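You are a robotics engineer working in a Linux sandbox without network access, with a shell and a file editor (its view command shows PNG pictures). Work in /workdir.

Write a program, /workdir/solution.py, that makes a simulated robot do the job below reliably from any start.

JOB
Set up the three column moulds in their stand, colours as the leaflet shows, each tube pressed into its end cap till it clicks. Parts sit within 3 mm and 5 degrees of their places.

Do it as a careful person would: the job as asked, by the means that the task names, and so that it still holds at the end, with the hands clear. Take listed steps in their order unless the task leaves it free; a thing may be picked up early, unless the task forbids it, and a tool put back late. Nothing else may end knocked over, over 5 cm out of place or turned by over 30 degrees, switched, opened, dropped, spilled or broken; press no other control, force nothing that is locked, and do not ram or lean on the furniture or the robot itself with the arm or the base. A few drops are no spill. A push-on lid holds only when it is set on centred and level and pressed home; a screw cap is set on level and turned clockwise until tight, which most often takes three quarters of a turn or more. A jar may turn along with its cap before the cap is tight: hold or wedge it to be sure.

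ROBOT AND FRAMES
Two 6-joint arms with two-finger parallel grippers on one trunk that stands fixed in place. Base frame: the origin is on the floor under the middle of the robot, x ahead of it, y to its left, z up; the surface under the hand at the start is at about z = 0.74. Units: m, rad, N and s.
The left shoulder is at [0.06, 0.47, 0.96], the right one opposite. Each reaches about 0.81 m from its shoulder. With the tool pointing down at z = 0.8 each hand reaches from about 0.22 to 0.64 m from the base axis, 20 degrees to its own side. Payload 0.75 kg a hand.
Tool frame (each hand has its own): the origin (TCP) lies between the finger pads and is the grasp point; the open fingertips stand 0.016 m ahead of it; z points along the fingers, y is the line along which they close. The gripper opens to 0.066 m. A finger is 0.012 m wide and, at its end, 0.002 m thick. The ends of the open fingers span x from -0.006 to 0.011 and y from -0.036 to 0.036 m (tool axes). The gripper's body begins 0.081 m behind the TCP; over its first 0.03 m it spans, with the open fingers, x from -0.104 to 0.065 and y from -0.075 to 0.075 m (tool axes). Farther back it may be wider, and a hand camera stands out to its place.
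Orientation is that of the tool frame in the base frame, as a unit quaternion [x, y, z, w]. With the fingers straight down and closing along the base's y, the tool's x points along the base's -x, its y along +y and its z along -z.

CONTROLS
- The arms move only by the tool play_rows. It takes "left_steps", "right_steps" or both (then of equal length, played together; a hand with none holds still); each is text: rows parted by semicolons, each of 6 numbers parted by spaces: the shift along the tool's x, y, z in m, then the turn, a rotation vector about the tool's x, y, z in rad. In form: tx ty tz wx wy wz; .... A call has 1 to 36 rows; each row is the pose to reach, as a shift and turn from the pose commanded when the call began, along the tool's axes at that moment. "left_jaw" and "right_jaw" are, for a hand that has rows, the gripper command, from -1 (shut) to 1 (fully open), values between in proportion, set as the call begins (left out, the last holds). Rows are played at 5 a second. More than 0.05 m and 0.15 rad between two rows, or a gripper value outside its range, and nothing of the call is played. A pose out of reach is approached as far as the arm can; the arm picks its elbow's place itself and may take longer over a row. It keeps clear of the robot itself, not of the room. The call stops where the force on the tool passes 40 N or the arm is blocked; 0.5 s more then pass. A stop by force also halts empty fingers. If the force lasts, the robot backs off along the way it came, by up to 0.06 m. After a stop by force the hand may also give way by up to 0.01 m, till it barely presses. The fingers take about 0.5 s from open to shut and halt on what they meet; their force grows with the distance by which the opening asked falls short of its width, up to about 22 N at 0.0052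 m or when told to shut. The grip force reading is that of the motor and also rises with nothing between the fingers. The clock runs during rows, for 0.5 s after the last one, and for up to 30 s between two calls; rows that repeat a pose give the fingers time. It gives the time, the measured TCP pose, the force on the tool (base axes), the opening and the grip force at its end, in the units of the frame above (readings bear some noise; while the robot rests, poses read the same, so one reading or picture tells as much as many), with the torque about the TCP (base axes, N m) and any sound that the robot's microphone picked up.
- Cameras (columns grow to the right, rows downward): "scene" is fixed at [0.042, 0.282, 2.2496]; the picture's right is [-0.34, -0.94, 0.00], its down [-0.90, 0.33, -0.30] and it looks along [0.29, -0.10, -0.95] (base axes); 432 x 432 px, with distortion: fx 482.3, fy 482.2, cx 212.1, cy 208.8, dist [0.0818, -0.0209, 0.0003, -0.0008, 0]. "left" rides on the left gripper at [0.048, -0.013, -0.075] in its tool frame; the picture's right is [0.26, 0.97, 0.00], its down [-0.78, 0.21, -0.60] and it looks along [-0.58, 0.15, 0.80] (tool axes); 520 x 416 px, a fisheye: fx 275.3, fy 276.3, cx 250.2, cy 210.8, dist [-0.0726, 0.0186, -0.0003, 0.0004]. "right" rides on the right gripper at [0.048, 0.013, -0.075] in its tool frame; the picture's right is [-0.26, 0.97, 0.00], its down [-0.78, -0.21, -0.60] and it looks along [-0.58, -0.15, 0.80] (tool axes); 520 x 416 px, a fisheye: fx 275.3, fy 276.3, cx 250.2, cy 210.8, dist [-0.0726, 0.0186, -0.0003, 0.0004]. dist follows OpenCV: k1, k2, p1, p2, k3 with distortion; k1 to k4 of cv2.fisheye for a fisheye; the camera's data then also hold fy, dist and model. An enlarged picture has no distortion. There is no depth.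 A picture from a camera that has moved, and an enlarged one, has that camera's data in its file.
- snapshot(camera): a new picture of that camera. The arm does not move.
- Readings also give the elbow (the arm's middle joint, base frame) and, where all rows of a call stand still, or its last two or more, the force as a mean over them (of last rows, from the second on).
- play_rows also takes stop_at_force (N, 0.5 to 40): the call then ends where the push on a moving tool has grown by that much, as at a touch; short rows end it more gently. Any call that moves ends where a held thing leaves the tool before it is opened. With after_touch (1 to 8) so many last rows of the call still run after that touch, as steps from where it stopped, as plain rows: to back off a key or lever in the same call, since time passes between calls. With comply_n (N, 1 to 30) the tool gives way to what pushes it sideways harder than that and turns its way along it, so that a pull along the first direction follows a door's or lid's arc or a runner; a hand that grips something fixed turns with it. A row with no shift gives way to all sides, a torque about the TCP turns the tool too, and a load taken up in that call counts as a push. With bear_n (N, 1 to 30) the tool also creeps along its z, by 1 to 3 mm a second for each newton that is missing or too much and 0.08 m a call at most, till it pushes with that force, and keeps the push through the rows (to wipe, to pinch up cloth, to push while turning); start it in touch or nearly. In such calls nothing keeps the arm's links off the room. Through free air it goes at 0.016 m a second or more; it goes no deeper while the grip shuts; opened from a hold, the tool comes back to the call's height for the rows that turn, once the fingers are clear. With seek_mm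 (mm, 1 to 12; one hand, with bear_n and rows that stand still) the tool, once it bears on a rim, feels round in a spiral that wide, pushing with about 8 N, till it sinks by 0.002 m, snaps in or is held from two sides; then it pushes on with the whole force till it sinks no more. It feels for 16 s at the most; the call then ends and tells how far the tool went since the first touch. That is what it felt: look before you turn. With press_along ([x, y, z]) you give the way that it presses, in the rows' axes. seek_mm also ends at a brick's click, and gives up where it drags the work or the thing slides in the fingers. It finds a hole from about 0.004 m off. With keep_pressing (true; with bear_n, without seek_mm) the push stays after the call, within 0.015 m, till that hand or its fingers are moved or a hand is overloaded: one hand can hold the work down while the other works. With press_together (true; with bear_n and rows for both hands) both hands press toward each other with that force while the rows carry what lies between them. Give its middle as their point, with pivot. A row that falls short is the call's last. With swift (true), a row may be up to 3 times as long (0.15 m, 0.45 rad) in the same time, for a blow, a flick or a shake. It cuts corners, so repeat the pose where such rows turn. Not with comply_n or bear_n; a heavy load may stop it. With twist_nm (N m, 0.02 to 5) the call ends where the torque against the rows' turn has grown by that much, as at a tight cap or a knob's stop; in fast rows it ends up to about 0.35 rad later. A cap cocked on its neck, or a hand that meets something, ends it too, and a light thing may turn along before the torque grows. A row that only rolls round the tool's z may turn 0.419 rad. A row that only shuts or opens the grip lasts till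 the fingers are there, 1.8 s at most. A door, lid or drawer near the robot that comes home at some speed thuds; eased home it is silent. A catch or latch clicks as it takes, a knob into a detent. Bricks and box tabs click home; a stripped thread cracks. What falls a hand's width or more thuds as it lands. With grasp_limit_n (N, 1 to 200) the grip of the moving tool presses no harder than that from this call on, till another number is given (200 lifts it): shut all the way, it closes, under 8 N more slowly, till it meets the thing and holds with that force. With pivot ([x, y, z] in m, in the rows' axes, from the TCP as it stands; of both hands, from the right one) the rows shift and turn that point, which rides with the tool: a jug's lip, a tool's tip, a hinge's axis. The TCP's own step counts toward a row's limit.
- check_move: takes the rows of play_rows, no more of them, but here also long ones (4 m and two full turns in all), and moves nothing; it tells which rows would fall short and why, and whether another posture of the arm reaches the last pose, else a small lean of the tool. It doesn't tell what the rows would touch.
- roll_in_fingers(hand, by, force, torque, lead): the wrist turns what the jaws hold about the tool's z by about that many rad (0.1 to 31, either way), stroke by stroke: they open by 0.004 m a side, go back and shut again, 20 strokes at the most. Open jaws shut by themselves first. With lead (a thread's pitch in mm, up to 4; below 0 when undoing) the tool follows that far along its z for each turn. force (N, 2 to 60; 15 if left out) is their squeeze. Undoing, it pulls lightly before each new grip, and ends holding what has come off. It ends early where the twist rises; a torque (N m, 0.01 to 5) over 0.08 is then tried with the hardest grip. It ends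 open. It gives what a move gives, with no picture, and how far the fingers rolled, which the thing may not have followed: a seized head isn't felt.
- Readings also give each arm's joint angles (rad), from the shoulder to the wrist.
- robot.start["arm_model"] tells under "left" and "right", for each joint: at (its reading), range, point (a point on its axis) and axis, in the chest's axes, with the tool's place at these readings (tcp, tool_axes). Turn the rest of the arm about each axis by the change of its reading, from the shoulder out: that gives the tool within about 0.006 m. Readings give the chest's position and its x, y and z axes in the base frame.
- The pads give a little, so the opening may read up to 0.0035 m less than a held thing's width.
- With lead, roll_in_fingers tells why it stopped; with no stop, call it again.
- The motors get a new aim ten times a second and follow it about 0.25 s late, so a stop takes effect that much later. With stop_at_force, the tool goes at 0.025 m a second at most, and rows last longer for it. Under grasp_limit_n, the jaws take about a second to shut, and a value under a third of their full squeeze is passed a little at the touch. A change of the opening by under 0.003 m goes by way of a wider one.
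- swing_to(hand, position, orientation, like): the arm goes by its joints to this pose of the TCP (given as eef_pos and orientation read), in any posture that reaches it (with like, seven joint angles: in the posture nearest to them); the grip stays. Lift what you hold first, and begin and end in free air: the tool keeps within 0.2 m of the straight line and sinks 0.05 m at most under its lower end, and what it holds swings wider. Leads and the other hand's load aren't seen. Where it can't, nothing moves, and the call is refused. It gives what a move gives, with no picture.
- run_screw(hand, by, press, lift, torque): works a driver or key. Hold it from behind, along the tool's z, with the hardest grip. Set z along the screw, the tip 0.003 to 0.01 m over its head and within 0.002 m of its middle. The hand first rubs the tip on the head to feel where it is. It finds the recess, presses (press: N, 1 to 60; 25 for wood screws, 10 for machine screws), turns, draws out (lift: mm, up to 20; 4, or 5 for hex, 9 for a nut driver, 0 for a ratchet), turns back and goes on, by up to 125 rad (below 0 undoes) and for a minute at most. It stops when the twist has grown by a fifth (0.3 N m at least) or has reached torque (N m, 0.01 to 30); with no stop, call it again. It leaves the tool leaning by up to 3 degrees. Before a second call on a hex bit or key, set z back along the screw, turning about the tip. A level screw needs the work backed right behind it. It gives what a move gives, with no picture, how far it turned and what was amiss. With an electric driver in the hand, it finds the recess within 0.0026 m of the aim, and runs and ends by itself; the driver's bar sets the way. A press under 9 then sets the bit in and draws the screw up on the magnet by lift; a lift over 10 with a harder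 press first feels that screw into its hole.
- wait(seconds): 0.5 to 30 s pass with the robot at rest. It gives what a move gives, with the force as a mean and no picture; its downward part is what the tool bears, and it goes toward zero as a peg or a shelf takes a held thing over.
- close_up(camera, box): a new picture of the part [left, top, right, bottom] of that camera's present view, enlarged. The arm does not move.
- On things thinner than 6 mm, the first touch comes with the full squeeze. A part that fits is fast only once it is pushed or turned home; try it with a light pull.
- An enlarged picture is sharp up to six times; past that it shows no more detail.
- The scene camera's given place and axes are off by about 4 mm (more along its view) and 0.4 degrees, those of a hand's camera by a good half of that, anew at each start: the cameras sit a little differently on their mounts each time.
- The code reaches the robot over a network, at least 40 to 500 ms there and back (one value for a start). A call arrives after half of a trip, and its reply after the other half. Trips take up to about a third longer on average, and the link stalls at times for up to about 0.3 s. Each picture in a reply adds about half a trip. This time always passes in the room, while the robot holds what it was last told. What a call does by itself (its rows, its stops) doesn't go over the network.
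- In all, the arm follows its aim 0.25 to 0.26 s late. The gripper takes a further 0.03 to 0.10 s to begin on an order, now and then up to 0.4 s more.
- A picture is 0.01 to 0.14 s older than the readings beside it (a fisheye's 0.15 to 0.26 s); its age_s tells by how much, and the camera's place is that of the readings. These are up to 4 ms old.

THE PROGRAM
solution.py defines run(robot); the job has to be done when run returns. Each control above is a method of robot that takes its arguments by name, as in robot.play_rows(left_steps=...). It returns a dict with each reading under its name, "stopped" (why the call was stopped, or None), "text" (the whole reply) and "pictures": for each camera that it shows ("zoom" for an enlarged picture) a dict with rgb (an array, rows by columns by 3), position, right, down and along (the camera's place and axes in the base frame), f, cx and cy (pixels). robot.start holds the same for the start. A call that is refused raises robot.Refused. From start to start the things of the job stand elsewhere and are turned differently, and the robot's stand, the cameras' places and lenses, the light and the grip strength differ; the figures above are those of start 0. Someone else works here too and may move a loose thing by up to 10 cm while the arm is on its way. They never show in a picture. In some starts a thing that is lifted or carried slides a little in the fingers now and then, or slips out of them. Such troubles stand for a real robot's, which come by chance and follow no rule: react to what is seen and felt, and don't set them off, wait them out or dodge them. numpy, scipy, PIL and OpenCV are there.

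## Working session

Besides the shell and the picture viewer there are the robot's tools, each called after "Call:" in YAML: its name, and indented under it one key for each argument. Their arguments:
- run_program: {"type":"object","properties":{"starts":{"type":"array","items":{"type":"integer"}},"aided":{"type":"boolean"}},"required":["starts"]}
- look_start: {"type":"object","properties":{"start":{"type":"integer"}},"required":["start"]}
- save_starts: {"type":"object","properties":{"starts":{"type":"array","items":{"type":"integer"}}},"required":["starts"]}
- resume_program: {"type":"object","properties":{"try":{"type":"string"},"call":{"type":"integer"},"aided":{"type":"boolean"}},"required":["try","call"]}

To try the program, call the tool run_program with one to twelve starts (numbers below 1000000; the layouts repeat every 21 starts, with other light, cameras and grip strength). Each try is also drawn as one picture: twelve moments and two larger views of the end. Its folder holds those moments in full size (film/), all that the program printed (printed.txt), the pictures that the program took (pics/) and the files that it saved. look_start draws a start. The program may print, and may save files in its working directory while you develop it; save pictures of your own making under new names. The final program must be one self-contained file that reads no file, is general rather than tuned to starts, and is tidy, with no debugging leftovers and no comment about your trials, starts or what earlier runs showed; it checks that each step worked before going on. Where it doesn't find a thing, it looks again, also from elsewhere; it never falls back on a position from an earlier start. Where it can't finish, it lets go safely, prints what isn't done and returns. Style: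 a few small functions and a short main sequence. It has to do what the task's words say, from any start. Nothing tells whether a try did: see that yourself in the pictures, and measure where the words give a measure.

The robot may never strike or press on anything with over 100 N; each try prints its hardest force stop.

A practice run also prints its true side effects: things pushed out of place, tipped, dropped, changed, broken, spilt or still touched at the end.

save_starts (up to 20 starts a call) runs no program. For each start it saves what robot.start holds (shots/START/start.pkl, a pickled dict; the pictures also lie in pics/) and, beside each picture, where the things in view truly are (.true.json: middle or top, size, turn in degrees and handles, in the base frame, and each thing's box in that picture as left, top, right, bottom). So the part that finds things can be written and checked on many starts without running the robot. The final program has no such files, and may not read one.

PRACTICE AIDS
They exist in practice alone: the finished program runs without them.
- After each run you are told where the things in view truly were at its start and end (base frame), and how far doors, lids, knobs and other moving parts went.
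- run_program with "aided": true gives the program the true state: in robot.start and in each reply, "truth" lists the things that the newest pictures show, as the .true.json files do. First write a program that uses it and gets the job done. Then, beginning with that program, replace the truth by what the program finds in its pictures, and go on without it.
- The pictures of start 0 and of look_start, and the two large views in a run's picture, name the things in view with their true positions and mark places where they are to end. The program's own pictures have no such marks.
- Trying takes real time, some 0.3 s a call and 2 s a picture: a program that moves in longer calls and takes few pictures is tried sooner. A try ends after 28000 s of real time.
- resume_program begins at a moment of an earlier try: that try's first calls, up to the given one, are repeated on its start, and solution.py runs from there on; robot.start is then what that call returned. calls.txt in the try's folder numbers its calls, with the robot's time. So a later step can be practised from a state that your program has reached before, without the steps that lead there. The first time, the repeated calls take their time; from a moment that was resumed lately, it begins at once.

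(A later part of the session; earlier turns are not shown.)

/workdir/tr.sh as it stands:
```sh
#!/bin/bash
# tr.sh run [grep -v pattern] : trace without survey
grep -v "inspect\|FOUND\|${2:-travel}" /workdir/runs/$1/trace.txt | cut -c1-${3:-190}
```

```bash
cd /workdir && cp -r src /tmp/src_015 && ./tr.sh 015_start6 "travel\|  view\|  target\|steady\|eyed" 170 | tail -n +4
```

```text
#46 z31 128s/112 STATE
#46 z31 128s/112 plan orange cap plan[3.4 left h27 lean48 goal (543.9 -52.9 759.5 t0.0)]
#55 z33 159s/128 shut 0.0550 <-0.3 -0.9 -0.1|-0.4 -0.0 0.3>
#59 z35 169s/139 OFF orange cap stand <-0.4 1.1 36.1|0.9 0.6 -0.0> true(551 -51 815 t0)
#63 z37 173s/144 OFF orange cap stand <0.3 -0.4 3.7|0.1 -0.2 0.0> true(552 -52 783 t1)
#66 z39 182s/154 OFF orange cap stand <-0.1 1.2 -8.2|0.1 0.1 -0.0> true(552 -52 771 t1)
#72 z41 189s/163 PLACED orange cap <0.6 -0.6 -0.3|-0.1 0.0 0.0> true(553 -53 771 t0)
#72 z41 189s/163 STATE
#72 z41 189s/163 plan orange cap plan[2.0 left h28 lean32 goal (544.2 19.1 759.5 t0.0)]
#80 z43 206s/177 shut 0.0559 <1.2 -0.3 1.2|-0.2 -0.4 -0.1>
#84 z45 214s/185 OFF orange cap stand <-1.6 -0.9 33.6|0.3 0.3 -0.0> true(550 19 812 t1)
#87 z47 217s/190 OFF orange cap stand <-0.4 -0.5 3.1|0.2 -0.0 0.0> true(552 19 782 t0)
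#90 z49 226s/200 OFF orange cap stand <0.2 1.0 -7.5|0.2 0.3 -0.0> true(553 20 771 t0)
#96 z51 234s/208 PLACED orange cap <0.0 -0.0 -0.2|-0.1 0.1 0.0> true(552 20 771 t0)
#96 z51 234s/208 STATE
#96 z51 234s/208 plan orange cap plan[2.4 left h28 lean16 goal (544.4 91.1 759.5 t0.0)]
#104 z53 250s/219 shut 0.0552 <0.2 -0.2 0.1|-0.2 0.1 0.2>
#108 z55 258s/228 OFF orange cap stand <-2.0 -0.6 34.6|0.3 -0.2 0.0> true(550 91 813 t0)
#114 z57 265s/235 OFF orange cap stand <0.7 0.1 1.4|-0.0 -0.1 0.0> true(553 92 780 t0)
#117 z59 274s/247 OFF orange cap stand <-0.6 0.0 -7.7|-0.2 0.1 0.0> true(552 92 771 t0)
#123 z61 282s/255 PLACED orange cap <0.1 -0.5 -0.2|-0.1 0.2 0.0> true(552 91 771 t0)
#123 z61 282s/255 STATE
#123 z61 282s/255 plan wooden yoke plan[0.8 left h17 lean32 goal (544.2 19.1 817.0 t0.0)]
#131 z63 298s/264 shut 0.0196 <0.6 -0.2 1.9|0.0 -0.1 -0.2>
#132 z63 300s/266 SETBACK the wooden yoke is not in the fingers
#133 z63 301s/266 REPLY play_rows stopped in row 1 (left hand): the held thing left the tool; the commanded pose is now the measured one ['stopped in row 1 (left hand): t
#133 z63 301s/266 SETBACK the left arm was stopped: stopped in row 1 (left hand): the held thing left the tool; the commanded pose is now the measured one
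#143 z70 317s/282 plan wooden yoke plan[0.8 left h17 lean32 goal (544.2 19.1 817.0 t0.0)]
#153 z72 348s/298 shut 0.0196 <0.5 0.9 -1.2|0.3 0.1 -0.1>
#157 z74 353s/305 OFF wooden yoke stand <-1.3 2.4 20.6|-0.0 0.2 -0.1> true(551 22 864 t0)
#164 z76 362s/314 OFF wooden yoke stand <1.1 -0.1 5.1|0.0 0.0 0.3> true(554 19 849 t0)
#167 z78 365s/318 OFF wooden yoke stand <-0.2 -0.2 1.0|-0.0 -0.0 -0.2> true(552 19 845 t0)
#170 z80 374s/329 OFF wooden yoke stand <-0.8 -0.1 -13.7|0.5 0.6 -0.0> true(551 20 830 t1)
#176 z82 382s/339 PLACED wooden yoke <0.3 -0.6 0.5|-0.0 0.1 0.0> true(553 19 823 t0)
#176 z82 382s/339 STATE
#176 z82 382s/339 plan white tube plan[0.7 left h108 lean48 goal (543.9 -52.9 762.2 t0.0)]
#184 z84 396s/348 shut 0.0539 <1.1 -0.0 0.2|0.0 0.0 -0.1>
#188 z86 406s/359 OFF white tube yoke <-2.6 1.8 17.6|1.2 -0.2 0.0> true(550 -52 902 t1)
#193 z88 412s/365 OFF white tube yoke <-0.7 0.2 3.7|-0.2 -0.0 0.0> true(551 -51 887 t0)
#196 z90 421s/377 OFF white tube yoke <1.0 -0.4 -7.8|0.2 -0.2 0.0> true(554 -52 876 t0)
#198 z92 421s/381 OFF white tube cap <1.0 0.4 37.5|0.2 -0.1 0.0> true(554 -52 876 t0)
#205 z94 431s/392 OFF white tube cap <-0.6 0.8 5.2|0.8 0.9 -0.0> true(553 -53 844 t0)
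#208 z96 440s/403 OFF white tube cap <1.2 0.4 -3.4|-0.1 -0.5 0.0> true(554 -53 836 t1)
#209 z96 444s/407 press 0.002 <0.6 -0.8 1.5|-0.5 -0.1 0.0> [-3.2  3.6  0.5]
#210 z96 446s/409 REPLY play_rows None ['heard: snap']
#210 z96 446s/409 press 0.008 <3.1 -3.5 1.2|-0.7 -0.7 0.0> [-1.5 -0.3  3.9]
#211 z96 448s/412 press 0.016 <4.5 -5.2 1.3|-1.3 -1.0 0.0> [-4.5  4.3  7.7]
#212 z96 451s/415 press 0.026 <6.6 -6.6 -3.2|-1.5 -1.6 0.0> [-3.8  3.7  5. ]
#213 z96 454s/419 press 0.038 <8.2 -9.0 -11.6|-2.1 -1.8 0.0> [ 1.3 -1.9  6.6]
#218 z98 459s/425 PLACED white tube <-0.0 0.3 1.1|-0.1 -0.2 0.0> true(553 -53 818 t0)
#218 z98 459s/425 STATE
#218 z98 459s/425 plan white tube plan[0.4 left h108 lean40 goal (544.2 19.1 762.2 t0.0)]
#226 z100 475s/435 shut 0.0528 <-0.6 0.3 0.0|0.0 -0.1 -0.1>
#227 z100 478s/437 REPLY play_rows stopped in row 7 (left hand): the held thing left the tool; the commanded pose is now the measured one ['stopped in row 7 (left hand): 
#227 z100 478s/437 SETBACK the left arm was stopped: stopped in row 7 (left hand): the held thing left the tool; the commanded pose is now the measured one
#227 z100 478s/437 SETBACK the white tube is not in the fingers
#236 z107 492s/449 plan white tube plan[0.4 left h108 lean40 goal (544.2 19.1 762.2 t0.0)]
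#244 z109 517s/465 shut 0.0526 <-0.5 -0.9 -0.4|-0.1 0.1 -0.1>
#248 z111 524s/473 OFF white tube yoke <-2.7 1.6 21.5|0.3 -0.0 0.0> true(551 20 905 t0)
#253 z113 530s/481 OFF white tube yoke <0.5 0.4 3.6|0.1 -0.1 0.0> true(554 19 888 t0)
#256 z115 539s/490 OFF white tube yoke <0.9 0.4 -5.5|0.0 0.3 -0.0> true(554 19 879 t0)
#258 z117 539s/494 OFF white tube cap <1.0 -0.5 40.3|-0.0 0.1 0.0> true(554 19 879 t0)
#262 z119 546s/501 OFF white tube cap <0.6 0.7 3.9|0.0 0.1 -0.0> true(553 19 843 t0)
#265 z121 555s/512 OFF white tube cap <-0.1 -0.4 -6.2|0.2 0.3 -0.0> true(553 19 832 t0)
#266 z121 559s/515 press 0.002 <2.5 -1.2 1.7|-0.4 -0.3 0.0> [ 0.9 -0.4  2.4]
#267 z121 560s/518 REPLY play_rows None ['heard: snap']
#267 z121 560s/518 press 0.008 <3.8 -3.3 0.9|-0.9 -0.9 0.0> [-1.6  1.1  5. ]
#268 z121 563s/521 press 0.016 <4.9 -5.1 0.5|-1.4 -1.3 0.0> [-2.4  1.3  7.1]
#269 z121 565s/524 press 0.026 <7.0 -6.6 -1.5|-1.6 -1.8 0.0> [-1.8  1.8  9.8]
#270 z121 568s/527 press 0.038 <10.8 -10.0 -5.8|-2.2 -2.6 0.0> [-3.5  2.  10. ]
#275 z123 574s/533 PLACED white tube <0.9 -1.1 1.1|-0.1 -0.3 0.0> true(554 18 818 t0)
#275 z123 574s/533 STATE
#275 z123 574s/533 plan white tube plan[0.1 left h108 lean24 goal (544.4 91.1 762.2 t0.0)]
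#283 z125 589s/542 shut 0.0528 <-1.3 -0.0 0.1|0.1 0.3 0.2>
#287 z127 596s/550 OFF white tube yoke <-2.5 3.7 18.8|0.2 -0.7 0.0> true(551 93 903 t0)
#293 z129 604s/559 OFF white tube yoke <-0.6 -0.5 2.6|-0.0 0.1 0.0> true(554 90 886 t1)
#296 z131 613s/568 OFF white tube yoke <-0.6 1.0 -4.6|0.0 0.3 -0.0> true(554 91 880 t1)
#298 z133 613s/571 OFF white tube cap <-0.1 0.3 41.9|0.1 0.2 -0.0> true(554 91 880 t1)
#301 z135 618s/576 OFF white tube cap <-0.2 0.6 1.3|0.3 -0.1 0.0> true(553 91 840 t0)
#304 z137 628s/587 OFF white tube cap <-0.8 1.3 -10.2|0.4 0.4 -0.0> true(553 91 828 t1)
#305 z137 631s/590 REPLY play_rows None ['heard: snap']
#305 z137 631s/590 press 0.002 <2.5 -0.9 1.8|-0.0 -0.4 0.0> [ 4.1 -3.   3.6]
#306 z137 633s/592 press 0.008 <3.9 -2.5 1.6|-0.4 -0.9 0.0> [ 3.1 -2.6  6.5]
#307 z137 635s/595 press 0.016 <4.9 -4.0 1.2|-0.7 -1.1 0.0> [-2.8  1.5  3.4]
#308 z137 638s/598 press 0.026 <7.9 -6.9 -3.3|-1.4 -2.0 0.0> [ 0.   0.3 11.3]
#309 z137 641s/602 press 0.038 <10.4 -9.7 -5.1|-2.1 -2.4 0.0> [-8.   5.4 15.7]
#314 z139 646s/608 PLACED white tube <-0.4 0.8 1.1|-0.0 -0.3 0.0> true(553 91 818 t0)
#314 z139 646s/608 STATE
#314 z139 646s/609 plan purple rod plan[1.6 right h130 lean-64 goal (544.4 91.1 762.2 t0.0)]
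#323 z141 671s/622 shut 0.0059 <0.8 -1.0 -0.3|-0.1 0.1 0.3>
#328 z143 683s/634 OFF purple rod tube <-1.8 -1.1 23.3|-0.3 -0.8 0.0> true(550 92 972 t1)
#335 z145 692s/646 OFF purple rod tube <-0.2 -0.4 -2.4|-0.3 0.2 0.0> true(553 92 946 t1)
#338 z147 701s/657 OFF purple rod tube <0.8 3.3 1.8|-1.9 -1.3 0.0> true(553 95 949 t1)
#345 z149 710s/665 OFF purple rod tube <3.0 -0.9 4.5|2.8 0.0 -0.0> true(557 88 954 t3)
#349 z151 714s/670 OFF purple rod tube <-0.8 0.3 4.2|-0.2 0.0 0.0> true(553 93 952 t1)
#352 z153 723s/682 OFF purple rod tube <0.6 4.0 0.1|2.4 -0.7 0.0> true(553 95 948 t4)
#359 z155 732s/692 OFF purple rod tube <0.4 1.2 2.4|-0.5 -0.3 0.0> true(554 93 948 t1)
#365 z157 739s/701 OFF purple rod tube <-0.2 1.9 3.1|2.3 0.1 -0.0> true(554 91 949 t1)
#372 z159 747s/709 OFF purple rod tube <3.1 -2.4 7.6|-0.9 -0.7 0.0> true(556 91 956 t1)
#375 z161 757s/718 OFF purple rod tube <2.8 -0.4 3.5|-0.7 -1.5 0.0> true(555 93 952 t1)
#382 z163 765s/729 OFF purple rod tube <-0.7 2.5 4.0|1.4 -0.1 0.0> true(553 94 952 t1)
#386 z165 770s/734 OFF purple rod tube <0.4 0.2 2.3|-0.5 -0.3 0.0> true(554 93 950 t1)
#389 z167 779s/744 OFF purple rod tube <-0.5 1.2 -3.9|1.2 0.3 -0.0> true(553 94 944 t1)
#395 z169 791s/758 PLACED purple rod <0.2 0.4 1.2|-0.3 -0.2 0.0> true(554 93 838 t0)
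#395 z169 791s/758 STATE
#395 z169 791s/758 plan teal rod plan[0.9 right h138 lean48 goal (544.2 19.1 762.2 t0.0)]
#405 z171 818s/773 shut 0.0059 <-0.4 -0.5 1.3|-0.0 0.1 0.0>
#410 z173 830s/784 OFF teal rod tube <-2.4 2.0 23.6|1.0 -1.4 0.0> true(550 19 971 t2)
#416 z175 837s/792 OFF teal rod tube <-0.8 0.3 4.1|0.3 0.1 -0.0> true(554 18 952 t1)
#419 z177 847s/801 OFF teal rod tube <-1.0 -1.2 -15.6|-0.5 0.3 0.0> true(554 18 932 t0)
#425 z179 858s/811 PLACED teal rod <0.5 -0.0 0.8|-0.3 -0.1 0.0> true(555 20 838 t0)
#425 z179 858s/811 STATE
#425 z179 858s/812 plan yellow rod plan[0.7 right h138 lean40 goal (543.9 -52.9 762.2 t0.0)]
#434 z181 877s/823 shut 0.0064 <-0.7 -0.2 0.3|0.4 0.0 -0.2>
#438 z183 884s/831 OFF yellow rod tube <-2.0 -0.2 20.3|0.1 -0.3 0.0> true(551 -53 968 t0)
#445 z185 893s/841 OFF yellow rod tube <0.9 -1.4 2.9|-0.3 -0.1 0.0> true(554 -54 951 t0)
#452 z187 902s/849 OFF yellow rod tube <-1.0 -1.0 2.9|-0.1 0.2 0.0> true(553 -54 951 t0)
#458 z189 909s/857 OFF yellow rod tube <-0.2 -0.6 3.5|-0.0 0.1 0.0> true(554 -54 951 t0)
#461 z191 919s/867 OFF yellow rod tube <0.4 0.6 0.5|-0.3 -0.3 0.0> true(553 -53 943 t0)
#468 z193 928s/878 OFF yellow rod tube <-0.1 -0.3 0.6|0.1 0.0 -0.0> true(554 -54 945 t0)
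#471 z195 937s/888 OFF yellow rod tube <-0.4 -1.6 -12.4|-0.6 0.4 0.0> true(553 -55 932 t0)
#477 z197 949s/899 PLACED yellow rod <0.9 -0.3 1.0|-0.4 0.3 0.0> true(555 -54 838 t0)
#477 z197 949s/899 STATE
#477 z197 949s/899 plan purple guide plan[4.2 right h25 lean56 goal (544.4 91.1 864.2 t0.0)]
#485 z199 966s/909 shut 0.0539 <-0.2 0.7 -0.9|-0.1 -0.1 -0.0>
#489 z201 976s/920 OFF purple guide rod <-1.9 -1.9 31.3|0.9 1.5 -0.0> true(553 90 948 t1)
#493 z203 981s/927 OFF purple guide rod <-0.4 -1.7 3.4|-0.3 -0.1 0.0> true(554 92 919 t2)
#500 z205 990s/936 OFF purple guide rod <0.4 -0.4 -4.5|-0.1 -1.4 0.0> true(553 93 912 t1)
#503 z207 1000s/946 OFF purple guide rod <-0.2 -0.4 -12.7|-0.5 0.4 0.0> true(553 93 903 t1)
#505 z209 1000s/950 OFF purple guide tube <-0.5 0.9 21.0|-0.4 0.3 0.0> true(553 93 904 t1)
#510 z211 1008s/958 OFF purple guide tube <-0.5 -1.5 0.5|-1.2 2.0 0.0> true(553 92 883 t1)
#517 z213 1017s/970 OFF purple guide tube <-0.5 -0.8 -3.2|-0.3 1.8 0.0> true(554 93 882 t2)
#524 z215 1026s/982 OFF purple guide tube <-0.1 -0.3 2.2|-0.1 -0.4 0.0> true(554 93 887 t4)
#527 z217 1036s/995 OFF purple guide tube <0.5 -1.1 -5.3|2.1 -0.6 0.0> true(556 94 882 t8)
#533 z219 1044s/1005 PLACED purple guide <-0.5 -0.2 1.3|-0.1 -0.6 0.0> true(553 91 876 t0)
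#533 z219 1044s/1005 STATE
#533 z219 1044s/1005 plan teal guide plan[1.9 right h21 lean-40 goal (544.2 19.1 864.2 t0.0)]
#541 z221 1062s/1017 shut 0.0535 <0.4 0.9 -0.2|0.3 0.0 0.2>
#545 z223 1070s/1026 OFF teal guide rod <-1.6 -1.9 24.8|0.0 0.1 -0.0> true(554 17 941 t0)
#551 z225 1077s/1035 OFF teal guide rod <0.6 -1.4 0.6|-0.0 0.1 0.0> true(555 18 918 t0)
#555 z227 1082s/1042 OFF teal guide rod <-0.5 0.5 2.3|-0.2 -0.1 0.0> true(554 20 919 t0)
#558 z229 1092s/1054 OFF teal guide rod <-0.6 -0.3 -13.6|-0.5 0.3 0.0> true(554 19 904 t1)
#560 z231 1092s/1059 OFF teal guide tube <-0.6 -1.2 20.6|-0.7 0.3 0.0> true(554 19 905 t0)
#564 z233 1099s/1068 OFF teal guide tube <-0.1 2.4 4.3|0.5 -0.1 0.0> true(554 20 887 t0)
#568 z235 1103s/1078 OFF teal guide tube <0.6 -0.1 2.3|0.0 -0.1 0.0> true(555 18 885 t0)
#571 z237 1113s/1095 OFF teal guide tube <-0.1 0.7 -5.5|0.5 0.3 -0.0> true(554 19 876 t1)
#577 z239 1121s/1107 PLACED teal guide <0.5 0.6 1.4|-0.1 -0.3 0.0> true(555 19 876 t0)
#577 z239 1121s/1107 STATE
#577 z239 1121s/1107 plan yellow guide plan[1.6 right h26 lean32 goal (543.9 -52.9 864.2 t0.0)]
#585 z241 1137s/1118 shut 0.0524 <-0.4 -0.2 0.5|0.0 0.1 -0.1>
#589 z243 1145s/1127 OFF yellow guide rod <-1.0 -0.7 20.1|0.1 0.3 -0.0> true(554 -54 936 t0)
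#592 z245 1149s/1133 OFF yellow guide rod <-0.0 -0.2 2.9|0.2 0.2 -0.0> true(555 -53 919 t0)
#595 z247 1158s/1147 OFF yellow guide rod <-1.0 0.6 -11.6|-0.4 0.3 0.0> true(554 -52 907 t1)
#597 z249 1158s/1152 OFF yellow guide tube <0.4 1.1 25.1|-0.5 0.3 0.0> true(554 -52 908 t1)
#601 z251 1165s/1160 OFF yellow guide tube <-0.6 -0.4 1.2|-0.2 -0.1 0.0> true(553 -54 884 t0)
#604 z253 1174s/1182 OFF yellow guide tube <-0.0 0.5 -6.3|-0.0 0.0 0.0> true(554 -52 876 t0)
#610 z255 1182s/1194 PLACED yellow guide <0.2 0.3 1.3|0.1 -0.4 0.0> true(554 -52 876 t0)
#610 z255 1182s/1194 STATE
#613 z255 1201s/1205 END {'play_rows': 822, 'close_up': 217}
```

View /workdir/runs/015_start6/film.png

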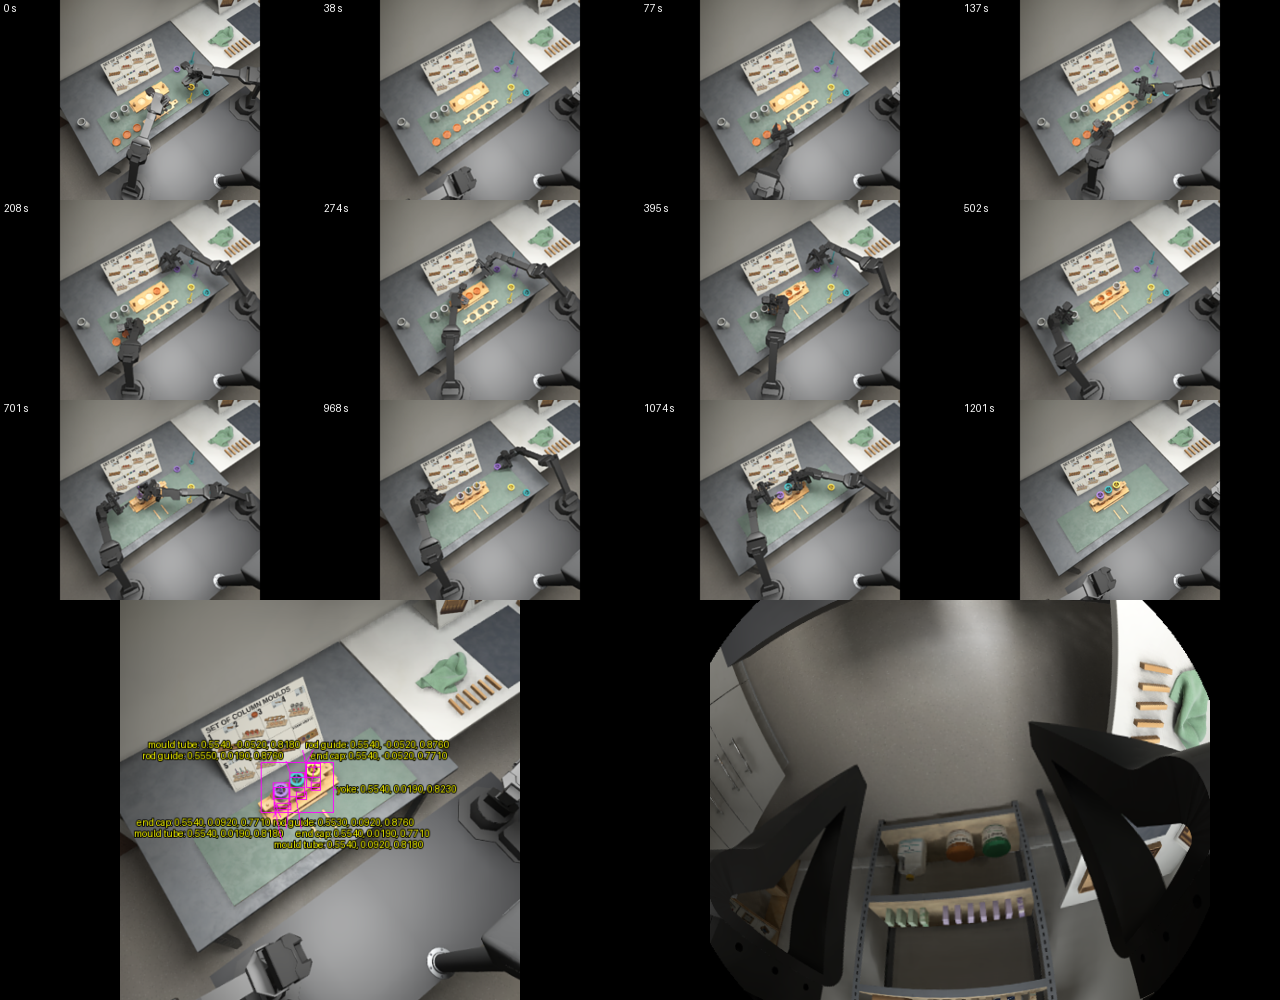

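```bash
cd /workdir && ./tr.sh 015_start0 "travel\|  view\|  target\|steady\|eyed\|STATE\|shut\|press" 140 | cut -d' ' -f1,2,4- | grep -v "orange cap stand\|tube yoke\|tube cap"
```

```text
#27 z25 leaflet {'purple': [0.42, -0.12, -0.25], 'teal': [-0.28, 0.35, -0.26], 'yellow': [0.42, 0.42, 0.77]}
#29 z26 fingers fit[(-1.5 1.0 -0.5 t0.1) s0.98 n148]
#41 z30 fingers fit[(1.0 2.7 0.3 t0.0) s0.97 n144]
#48 z33 plan orange cap plan[1.9 left h28 lean24 goal (551.6 49.9 759.5 t0.0)]
#75 z43 PLACED orange cap <0.4 -0.4 -0.4|0.0 0.0 -0.0> true(553 48 771 t0)
#75 z43 plan orange cap plan[1.8 left h28 lean16 goal (551.5 121.9 759.5 t0.0)]
#103 z53 PLACED orange cap <0.6 -0.6 -0.2|0.0 0.3 -0.0> true(553 119 771 t0)
#103 z53 plan orange cap plan[1.6 left h26 lean-16 goal (551.5 193.9 759.5 t0.0)]
#128 z63 PLACED orange cap <0.8 0.0 -0.2|0.6 -0.1 0.0> true(553 192 771 t0)
#128 z63 plan wooden yoke plan[0.5 left h17 lean16 goal (551.5 121.9 817.0 t0.0)]
#143 z67 OFF wooden yoke stand <-1.5 0.7 19.9|0.3 0.2 -0.1> true(551 121 864 t0)
#147 z69 OFF wooden yoke stand <0.7 0.3 2.7|0.1 -0.3 -0.2> true(553 120 846 t0)
#150 z71 OFF wooden yoke stand <0.2 0.1 -7.4|-0.1 0.1 0.2> true(552 120 836 t0)
#156 z73 PLACED wooden yoke <0.5 0.4 0.4|-0.0 0.0 0.0> true(553 120 823 t0)
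#156 z73 plan white tube plan[0.2 left h108 lean32 goal (551.6 49.9 762.2 t0.0)]
#187 z89 REPLY play_rows None ['heard: snap']
#196 z91 PLACED white tube <0.2 0.5 1.1|-0.4 0.0 0.0> true(554 47 818 t0)
#196 z91 plan white tube plan[0.1 left h108 lean24 goal (551.5 121.9 762.2 t0.0)]
#223 z105 REPLY play_rows None ['heard: snap']
#232 z107 PLACED white tube <0.0 1.4 0.8|-0.3 -0.0 0.0> true(553 119 818 t0)
#232 z107 plan white tube plan[0.1 left h108 lean16 goal (551.5 193.9 762.2 t0.0)]
#264 z121 REPLY play_rows None ['heard: snap']
#273 z123 PLACED white tube <0.1 0.2 0.5|-0.4 0.2 0.0> true(554 190 818 t0)
#273 z123 plan purple rod plan[2.9 left h137 lean64 goal (551.5 193.9 762.2 t0.0)]
#288 z127 OFF purple rod tube <-2.2 2.1 20.6|-0.3 -0.6 0.0> true(551 194 968 t1)
#292 z129 OFF purple rod tube <-0.1 -0.6 2.3|0.0 -0.2 0.0> true(554 191 950 t1)
#295 z131 OFF purple rod tube <-0.2 -0.2 -8.2|0.9 0.0 -0.0> true(554 191 941 t1)
#301 z133 PLACED purple rod <0.8 0.1 1.0|0.5 -0.1 0.0> true(555 190 838 t0)
#301 z133 plan teal rod plan[2.2 left h130 lean-64 goal (551.5 121.9 762.2 t0.0)]
#313 z137 SETBACK the teal rod can't be made out over its place
#320 z137 plan teal rod plan[2.1 left h137 lean64 goal (551.5 121.9 762.2 t0.0)]
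#332 z141 SETBACK the teal rod can't be made out over its place
#339 z141 plan teal rod plan[2.5 left h130 lean-64 goal (551.5 121.9 762.2 t0.0)]
#351 z145 SETBACK the teal rod can't be made out over its place
#358 z145 plan teal rod plan[2.2 left h137 lean64 goal (551.5 121.9 762.2 t0.0)]
#371 z149 SETBACK the teal rod can't be made out over its place
#378 z149 plan teal rod plan[2.4 left h137 lean64 goal (551.5 121.9 762.2 t0.0)]
#388 z153 OFF teal rod tube <-1.8 1.1 19.4|-0.3 0.5 0.0> true(549 118 968 t2)
#391 z155 OFF teal rod tube <-0.0 0.1 0.9|-0.2 0.1 0.0> true(551 117 949 t2)
#394 z157 OFF teal rod tube <1.2 -0.1 -11.3|0.3 -0.3 0.0> true(551 116 937 t2)
#400 z159 PLACED teal rod <1.2 -0.5 1.2|-1.1 0.6 0.0> true(552 117 838 t0)
#400 z159 plan yellow rod plan[0.8 left h138 lean48 goal (551.6 49.9 762.2 t0.0)]
#412 z163 OFF yellow rod tube <-1.2 -0.3 21.5|-0.9 -0.8 0.0> true(551 47 969 t1)
#415 z165 OFF yellow rod tube <-0.9 -1.4 3.7|-1.0 0.2 0.0> true(553 45 951 t0)
#418 z167 OFF yellow rod tube <0.4 0.5 3.8|0.4 -0.2 0.0> true(554 46 951 t1)
#421 z169 OFF yellow rod tube <0.7 -1.9 -0.6|-0.9 -0.3 0.0> true(554 45 944 t1)
#428 z171 OFF yellow rod tube <0.0 0.8 1.6|0.1 -0.0 0.0> true(554 46 947 t1)
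#431 z173 OFF yellow rod tube <0.2 1.1 -8.0|1.3 0.3 -0.0> true(554 46 935 t2)
#437 z175 PLACED yellow rod <0.1 -1.9 -0.3|0.1 1.0 -0.0> true(553 45 838 t0)
#437 z175 plan purple guide plan[5.0 right h24 lean-16 goal (365.6 -64.2 749.0 t0.0)]
#453 z177 plan purple guide plan[1.2 left h26 lean24 goal (551.5 193.9 864.2 t0.0)]
#469 z181 OFF purple guide rod <-2.8 1.9 20.0|-0.7 -0.1 0.0> true(552 191 937 t0)
#473 z183 OFF purple guide rod <0.2 0.6 3.7|-0.2 0.2 0.0> true(555 189 921 t1)
#476 z185 OFF purple guide rod <0.8 0.8 -8.7|-0.0 -0.0 0.0> true(555 190 909 t1)
#478 z187 OFF purple guide tube <1.2 -0.5 25.5|0.0 -0.0 0.0> true(555 190 909 t1)
#481 z189 OFF purple guide tube <-0.5 -0.3 2.3|0.6 0.2 -0.0> true(553 190 886 t1)
#484 z191 OFF purple guide tube <0.3 -0.4 -7.1|0.2 0.3 -0.0> true(554 190 876 t1)
#490 z193 PLACED purple guide <0.0 -0.5 0.2|-0.3 0.5 0.0> true(554 190 876 t0)
#490 z193 plan teal guide plan[1.6 left h22 lean-32 goal (551.5 121.9 864.2 t0.0)]
#502 z197 OFF teal guide rod <-2.4 -0.3 19.9|1.6 -0.0 0.0> true(553 120 936 t2)
#506 z199 OFF teal guide rod <-1.1 -0.1 2.2|-0.2 -0.4 0.0> true(555 121 919 t1)
#509 z201 OFF teal guide rod <1.5 -2.2 -0.0|-0.7 -0.5 0.0> true(558 119 917 t1)
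#512 z203 OFF teal guide rod <0.5 -0.2 3.8|-0.4 -0.1 0.0> true(557 121 921 t1)
#515 z205 OFF teal guide rod <1.3 -2.1 0.0|-0.6 -0.3 0.0> true(558 119 917 t1)
#518 z207 OFF teal guide rod <0.2 -0.3 2.6|-0.2 0.1 0.0> true(557 120 920 t0)
#521 z209 OFF teal guide rod <1.4 -1.9 -0.0|-0.5 -0.6 0.0> true(558 119 917 t1)
#524 z211 OFF teal guide rod <1.0 -0.1 4.0|-0.1 0.0 0.0> true(557 121 921 t1)
#527 z213 OFF teal guide rod <1.4 -2.0 0.0|-0.8 -0.4 0.0> true(558 119 917 t1)
#530 z215 OFF teal guide rod <0.1 -0.7 2.3|-0.1 0.1 0.0> true(557 120 919 t0)
#533 z217 OFF teal guide rod <1.7 -2.1 -0.1|-0.5 -0.5 0.0> true(558 118 917 t1)
#533 z217 SETBACK the teal guide does not go into its place
#534 z217 Traceback (most recent call last):
  "solution.py", line 1247, in run
   (globals().get("experiment") or job)(spy)
   ~~~~~~~~~~~~~~~~~~~~~~~~~~~~~~~~~~~~^^^^^
  "solution.py", line 1142, in run
   assemble(bench, colours)
   ~~~~~~~~^^^^^^^^^^^^^^^^
  "solution.py", line 1131, in assemble
   install(bench, kind, colours[slot], slot)
   ~~~~~~~^^^^^^^^^^^^^^^^^^^^^^^^^^^^^^^^^^
  "solution.py", line 1111, in install
   let_go(bench)
   ~~~~~~^^^^^^^
  "solution.py", line 1104, in let_go
   set_down(bench, arm, arm.source, arm.solve(arm.source @ inv(arm.grip)))
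   ~~~~~~~~^^^^^^^^^^^^^^^^^^^^^^^^^^^^^^^^^^^^^^^^^^^^^^^^^^^^^^^^^^^^^^^
  "solution.py", line 1048, in set_down
                      ~~~~~~~~~~~^^^^^^^^^^^^^^^^^^^^^^^^^^^^^^^^^^^^^^^
  "solution.py", line 522, in towards
   slopes, miss = self.jacobian(q, point) * weight[:, None], weight * offset(pose, self.tool(q) @ point, spin)
                  ~~~~~~~~~~~~~^^^^^^^^^^
  "solution.py", line 431, in jacobian
   return difference(poses[:6], poses[6]).T / 1e-5
          ~~~~~~~~~~^^^^^^^^^^^^^^^^^^^^^
  "solution.py", line 99, in difference
   turned = Rotation.from_matrix(a[..., :3, :3] @ np.swapaxes(b[..., :3, :3], -1, -2))
  "scipy/spatial/transform/_rotation.pyx", line 1159, in scipy.spatial.transform._rotation.Rotation.from_matrix
   u, s, vh = gufunc(a, signature=signature)
              ~~~~~~^^^^^^^^^^^^^^^^^^^^^^^^
   raise LinAlgError("SVD did not converge")
numpy.linalg.LinAlgError: SVD not converge

#534 z217 END {'play_rows': 783, 'close_up': 225}
```

```bash
cd /workdir && ./tr.sh 015_start44 "travel\|  view\|  target\|steady\|eyed\|STATE\|shut\|REPLY play_rows stop" 140 | cut -d' ' -f1,2,4- | grep -v "orange cap stand\|tube yoke" | head -120
```

```text
#32 z30 leaflet {'purple': [0.4, -0.15, -0.28], 'teal': [-0.28, 0.32, -0.26], 'yellow': [0.45, 0.45, 0.82]}
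#34 z31 fingers fit[(2.7 0.9 0.5 t0.0) s0.99 n149]
#46 z35 fingers fit[(-1.1 -1.9 0.2 t0.1) s0.98 n150]
#53 z38 plan orange cap plan[1.8 left h25 lean-24 goal (497.7 59.7 759.5 t0.0)]
#89 z50 PLACED orange cap <0.6 0.1 -1.8|0.4 0.3 -0.0> true(502 47 771 t0)
#89 z50 plan orange cap plan[1.7 left h26 lean-16 goal (497.8 131.7 759.5 t0.0)]
#117 z62 PLACED orange cap <1.0 -0.6 -0.6|-0.0 0.1 0.0> true(503 119 771 t0)
#117 z62 plan orange cap plan[1.4 left h26 lean-16 goal (498.0 203.7 759.5 t0.0)]
#143 z72 PLACED orange cap <0.8 -0.8 -0.4|0.5 0.5 -0.0> true(503 191 771 t0)
#143 z72 plan wooden yoke plan[0.5 left h16 lean8 goal (497.8 131.7 817.0 t0.0)]
#158 z76 OFF wooden yoke stand <-1.1 0.5 18.0|0.3 0.6 -0.2> true(501 120 862 t0)
#162 z78 OFF wooden yoke stand <0.1 -0.3 3.1|-0.1 -0.1 -0.0> true(502 119 847 t0)
#165 z80 OFF wooden yoke stand <-0.1 -0.1 -9.0|0.4 0.4 -0.0> true(501 120 835 t0)
#171 z82 PLACED wooden yoke <0.4 -0.4 0.1|0.0 0.4 -0.0> true(502 119 823 t0)
#171 z82 plan white tube plan[0.2 left h108 lean24 goal (497.7 59.7 762.2 t0.0)]
#192 z92 OFF white tube cap <0.9 -1.0 36.8|0.3 0.4 -0.0> true(502 47 876 t0)
#197 z94 OFF white tube cap <-0.2 2.1 1.4|0.4 -0.5 0.0> true(501 50 841 t0)
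#204 z96 OFF white tube cap <0.0 0.4 5.5|-0.4 0.4 0.0> true(503 47 845 t1)
#207 z98 OFF white tube cap <-0.4 1.3 -11.3|0.6 0.0 -0.0> true(500 50 828 t1)
#208 z98 press 0.002 <1.9 -1.5 0.8|-0.4 -0.3 0.0> [ 1.  -0.9  1.2]
#209 z98 REPLY play_rows None ['heard: snap']
#209 z98 press 0.008 <3.0 -3.2 -0.5|-0.7 -0.7 0.0> [ 1.5 -0.9  5.8]
#210 z98 press 0.016 <6.0 -5.4 -0.5|-1.1 -1.4 0.0> [0.4 0.5 8.6]
#211 z98 press 0.026 <9.1 -8.7 -1.4|-1.9 -2.1 0.0> [-4.3  3.5 13.5]
#212 z98 press 0.038 <12.2 -11.7 -4.2|-2.6 -2.9 0.0> [-6.3  5.6 17.6]
#217 z100 PLACED white tube <0.1 -0.6 0.4|-0.2 -0.2 0.0> true(503 47 818 t0)
#217 z100 plan white tube plan[0.1 left h108 lean16 goal (497.8 131.7 762.2 t0.0)]
#239 z110 OFF white tube cap <-1.0 0.8 37.0|0.6 0.6 -0.0> true(502 119 875 t0)
#245 z112 OFF white tube cap <-0.1 1.2 2.5|0.0 -0.3 0.0> true(503 120 841 t0)
#248 z114 OFF white tube cap <-2.5 1.6 -10.8|0.2 0.6 -0.0> true(501 120 828 t0)
#249 z114 press 0.002 <0.9 -2.2 1.8|-0.2 -0.2 0.0> [ 1.8 -0.7  1.1]
#250 z114 REPLY play_rows None ['heard: snap']
#250 z114 press 0.008 <1.5 -2.8 0.8|-0.5 -0.4 0.0> [-0.5  1.1  3.7]
#251 z114 press 0.016 <3.2 -4.6 0.2|-1.2 -0.9 0.0> [-3.4  2.5 13.2]
#252 z114 press 0.026 <5.6 -7.1 -4.3|-1.4 -1.5 0.0> [-5.8  3.3  9.1]
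#253 z114 press 0.038 <7.3 -9.6 -17.5|-1.8 -1.8 0.0> [ 0.6 -1.7 12.5]
#258 z116 PLACED white tube <-0.2 0.0 0.5|-0.0 0.0 0.0> true(504 118 818 t0)
#258 z116 plan white tube plan[3.8 left h102 lean-48 goal (457.4 405.7 749.0 t0.0)]
#272 z118 plan white tube plan[0.1 left h108 lean16 goal (498.0 203.7 762.2 t0.0)]
#296 z130 OFF white tube cap <-0.8 0.4 35.6|0.5 0.9 -0.0> true(503 191 873 t1)
#299 z132 OFF white tube cap <-1.0 1.5 -0.4|-0.1 -0.1 0.0> true(503 192 838 t0)
#304 z134 OFF white tube cap <-0.7 1.0 3.3|0.7 0.6 -0.0> true(504 190 842 t1)
#309 z136 OFF white tube cap <0.1 0.6 4.6|-0.1 -0.2 0.0> true(504 190 843 t0)
#312 z138 OFF white tube cap <-2.7 1.1 -11.2|0.3 0.8 -0.0> true(502 190 827 t1)
#313 z138 REPLY play_rows None ['heard: snap']
#313 z138 press 0.002 <1.2 -1.9 0.7|-0.3 -0.2 0.0> [-1.3  0.7  4.4]
#314 z138 press 0.008 <3.2 -2.3 0.3|-0.5 -0.6 0.0> [-3.8  2.8  9.3]
#315 z138 press 0.016 <6.2 -3.6 -3.8|-1.0 -1.4 0.0> [-2.7  0.7  5.3]
#316 z138 press 0.026 <7.6 -5.4 -4.0|-1.2 -1.8 0.0> [-8.4  4.9 12.3]
#317 z138 press 0.038 <10.4 -10.4 -11.5|-2.1 -2.4 0.0> [-5.9  3.  18.1]
#322 z140 PLACED white tube <-1.1 1.5 0.6|0.0 0.0 -0.0> true(503 191 818 t0)
#322 z140 plan purple rod plan[3.3 right h137 lean24 goal (369.6 5.9 749.0 t0.0)]
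#337 z142 plan purple rod plan[0.3 left h137 lean24 goal (498.0 203.7 762.2 t0.0)]
#351 z146 OFF purple rod tube <-1.7 -2.2 21.0|-0.3 -0.5 0.0> true(498 191 969 t1)
#358 z148 OFF purple rod tube <-0.7 1.0 2.6|0.3 0.5 -0.0> true(501 193 951 t1)
#361 z150 OFF purple rod tube <-0.5 0.2 -8.3|-0.1 0.2 0.0> true(501 192 940 t1)
#367 z152 PLACED purple rod <-10.1 2.4 -1.1|1.1 4.3 -0.0> true(501 192 838 t0)
#367 z152 plan purple rod plan[0.9 left h137 lean24 goal (498.0 203.7 762.2 t0.0)]
#380 z156 OFF purple rod tube <7.9 -4.9 21.6|-2.0 -4.2 0.0> true(504 189 970 t5)
#387 z158 OFF purple rod tube <-0.9 0.3 2.9|-0.0 0.2 0.0> true(501 192 951 t0)
#390 z160 OFF purple rod tube <-1.5 1.1 -12.7|0.8 1.2 -0.0> true(501 193 936 t0)
#396 z162 PLACED purple rod <0.5 -0.3 -0.8|0.2 0.5 -0.0> true(503 191 838 t0)
#396 z162 plan teal rod plan[1.6 right h130 lean-64 goal (497.8 131.7 762.2 t0.0)]
#410 z166 OFF teal rod tube <-1.0 -3.4 22.1|-0.0 -0.3 0.0> true(503 116 972 t0)
#417 z168 OFF teal rod tube <-0.9 0.8 3.6|-0.3 0.2 0.0> true(504 120 953 t0)
#420 z170 OFF teal rod tube <-0.6 -2.0 -5.9|1.0 0.4 -0.0> true(504 118 944 t1)
#426 z172 PLACED teal rod <-0.9 0.8 -0.8|-0.0 0.3 0.0> true(504 121 838 t0)
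#426 z172 plan yellow rod plan[0.8 right h138 lean48 goal (497.7 59.7 762.2 t0.0)]
#438 z176 OFF yellow rod tube <-4.9 0.7 21.0|1.2 -1.2 0.0> true(498 46 970 t1)
#445 z178 OFF yellow rod tube <0.6 0.5 5.6|0.2 -0.2 0.0> true(505 47 954 t0)
#448 z180 OFF yellow rod tube <-0.7 0.5 1.8|0.2 0.0 -0.0> true(503 46 944 t0)
#455 z182 OFF yellow rod tube <-0.6 -1.4 -1.1|-0.6 0.3 0.0> true(504 45 946 t0)
#458 z184 OFF yellow rod tube <0.5 0.8 1.1|0.5 -0.3 0.0> true(504 46 948 t0)
#461 z186 OFF yellow rod tube <-0.2 -0.5 -12.4|-0.5 0.2 0.0> true(504 46 935 t1)
#467 z188 PLACED yellow rod <-0.1 0.4 3.0|0.1 -0.0 0.0> true(504 49 838 t0)
#467 z188 plan yellow rod plan[0.5 left h138 lean32 goal (497.7 59.7 762.2 t0.0)]
#481 z192 OFF yellow rod tube <-2.2 -2.6 18.3|0.2 -0.9 0.0> true(501 46 967 t1)
#487 z194 OFF yellow rod tube <-0.8 0.7 4.5|0.0 0.1 -0.0> true(503 50 953 t1)
#490 z196 OFF yellow rod tube <-0.2 1.1 -14.3|0.0 0.8 -0.0> true(504 51 934 t1)
#496 z198 PLACED yellow rod <0.1 0.3 0.1|0.2 -0.3 0.0> true(503 49 838 t0)
#496 z198 plan purple guide plan[1.2 left h26 lean24 goal (498.0 203.7 864.2 t0.0)]
#508 z202 OFF purple guide rod <-2.5 2.5 20.5|0.6 -0.2 0.0> true(501 193 939 t0)
#511 z204 OFF purple guide rod <-0.9 0.1 3.4|-0.3 -0.1 0.0> true(503 191 921 t1)
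#514 z206 OFF purple guide rod <-1.7 0.6 -10.7|0.6 0.8 -0.0> true(503 191 907 t1)
#516 z208 OFF purple guide tube <0.3 -0.3 23.9|0.4 0.8 -0.0> true(503 191 907 t1)
#519 z210 OFF purple guide tube <-0.1 1.1 3.0|0.1 0.5 -0.0> true(503 193 886 t1)
#522 z212 OFF purple guide tube <0.8 -0.6 -6.1|-0.2 -0.5 0.0> true(504 191 877 t1)
#528 z214 PLACED purple guide <0.2 -0.3 0.9|0.7 0.3 -0.0> true(504 190 876 t0)
#528 z214 plan teal guide plan[3.8 right h25 lean56 goal (497.8 131.7 864.2 t0.0)]
#541 z218 OFF teal guide rod <-2.5 -4.8 18.7|-2.8 2.9 0.0> true(502 117 937 t0)
#548 z220 OFF teal guide rod <0.6 2.5 6.5|2.2 -3.1 0.0> true(504 122 923 t4)
#552 z222 OFF teal guide rod <-0.3 -0.3 2.5|0.1 -0.2 0.0> true(504 120 919 t0)
#555 z224 OFF teal guide rod <0.2 0.4 -13.5|-0.5 0.2 0.0> true(503 120 904 t1)
#557 z226 OFF teal guide tube <-0.9 -0.4 21.7|-1.9 2.0 0.0> true(504 120 904 t1)
#564 z228 OFF teal guide tube <1.3 -0.0 10.9|-0.5 -1.3 0.0> true(505 121 896 t4)
#571 z230 OFF teal guide tube <1.6 1.2 11.5|0.5 -0.5 0.0> true(506 122 897 t4)
#578 z232 OFF teal guide tube <0.6 0.7 11.6|0.5 -0.7 0.0> true(504 122 897 t4)
#579 z232 SETBACK the right arm was stopped: stopped in row 20 (right hand): the force on the tool passed its limit at 40 N (the 
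#580 z232 REPLY play_rows None ['stops so far: 1, the hardest at 40 N']
#581 z232 REPLY play_rows None ['stops so far: 1, the hardest at 40 N']
#582 z232 REPLY play_rows None ['stops so far: 1, the hardest at 40 N']
#583 z232 REPLY play_rows None ['stops so far: 1, the hardest at 40 N']
#584 z232 REPLY play_rows None ['stops so far: 1, the hardest at 40 N']
#585 z232 REPLY play_rows None ['stops so far: 1, the hardest at 40 N']
#586 z232 REPLY play_rows None ['stops so far: 1, the hardest at 40 N']
#587 z232 REPLY play_rows None ['stops so far: 1, the hardest at 40 N']
#588 z232 REPLY play_rows None ['stops so far: 1, the hardest at 40 N']
#589 z232 REPLY play_rows None ['stops so far: 1, the hardest at 40 N']
#590 z232 REPLY play_rows None ['stops so far: 1, the hardest at 40 N']
#590 z232 plan teal guide plan[4.5 right h25 lean56 goal (497.8 131.7 864.2 t0.0)]
#591 z232 REPLY play_rows None ['stops so far: 1, the hardest at 40 N']
#592 z232 REPLY play_rows None ['stops so far: 1, the hardest at 40 N']
#594 z233 REPLY play_rows None ['stops so far: 1, the hardest at 40 N']
#596 z234 REPLY play_rows None ['stops so far: 1, the hardest at 40 N']
#597 z234 REPLY play_rows None ['stops so far: 1, the hardest at 40 N']
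#598 z234 REPLY play_rows None ['stops so far: 1, the hardest at 40 N']
#599 z234 REPLY play_rows None ['stops so far: 1, the hardest at 40 N']
#601 z236 OFF teal guide rod <-2.3 -1.5 18.5|-0.9 -0.1 0.0> true(502 119 936 t1)
#602 z236 REPLY play_rows None ['stops so far: 1, the hardest at 40 N']
#603 z236 REPLY play_rows None ['stops so far: 1, the hardest at 40 N']
```

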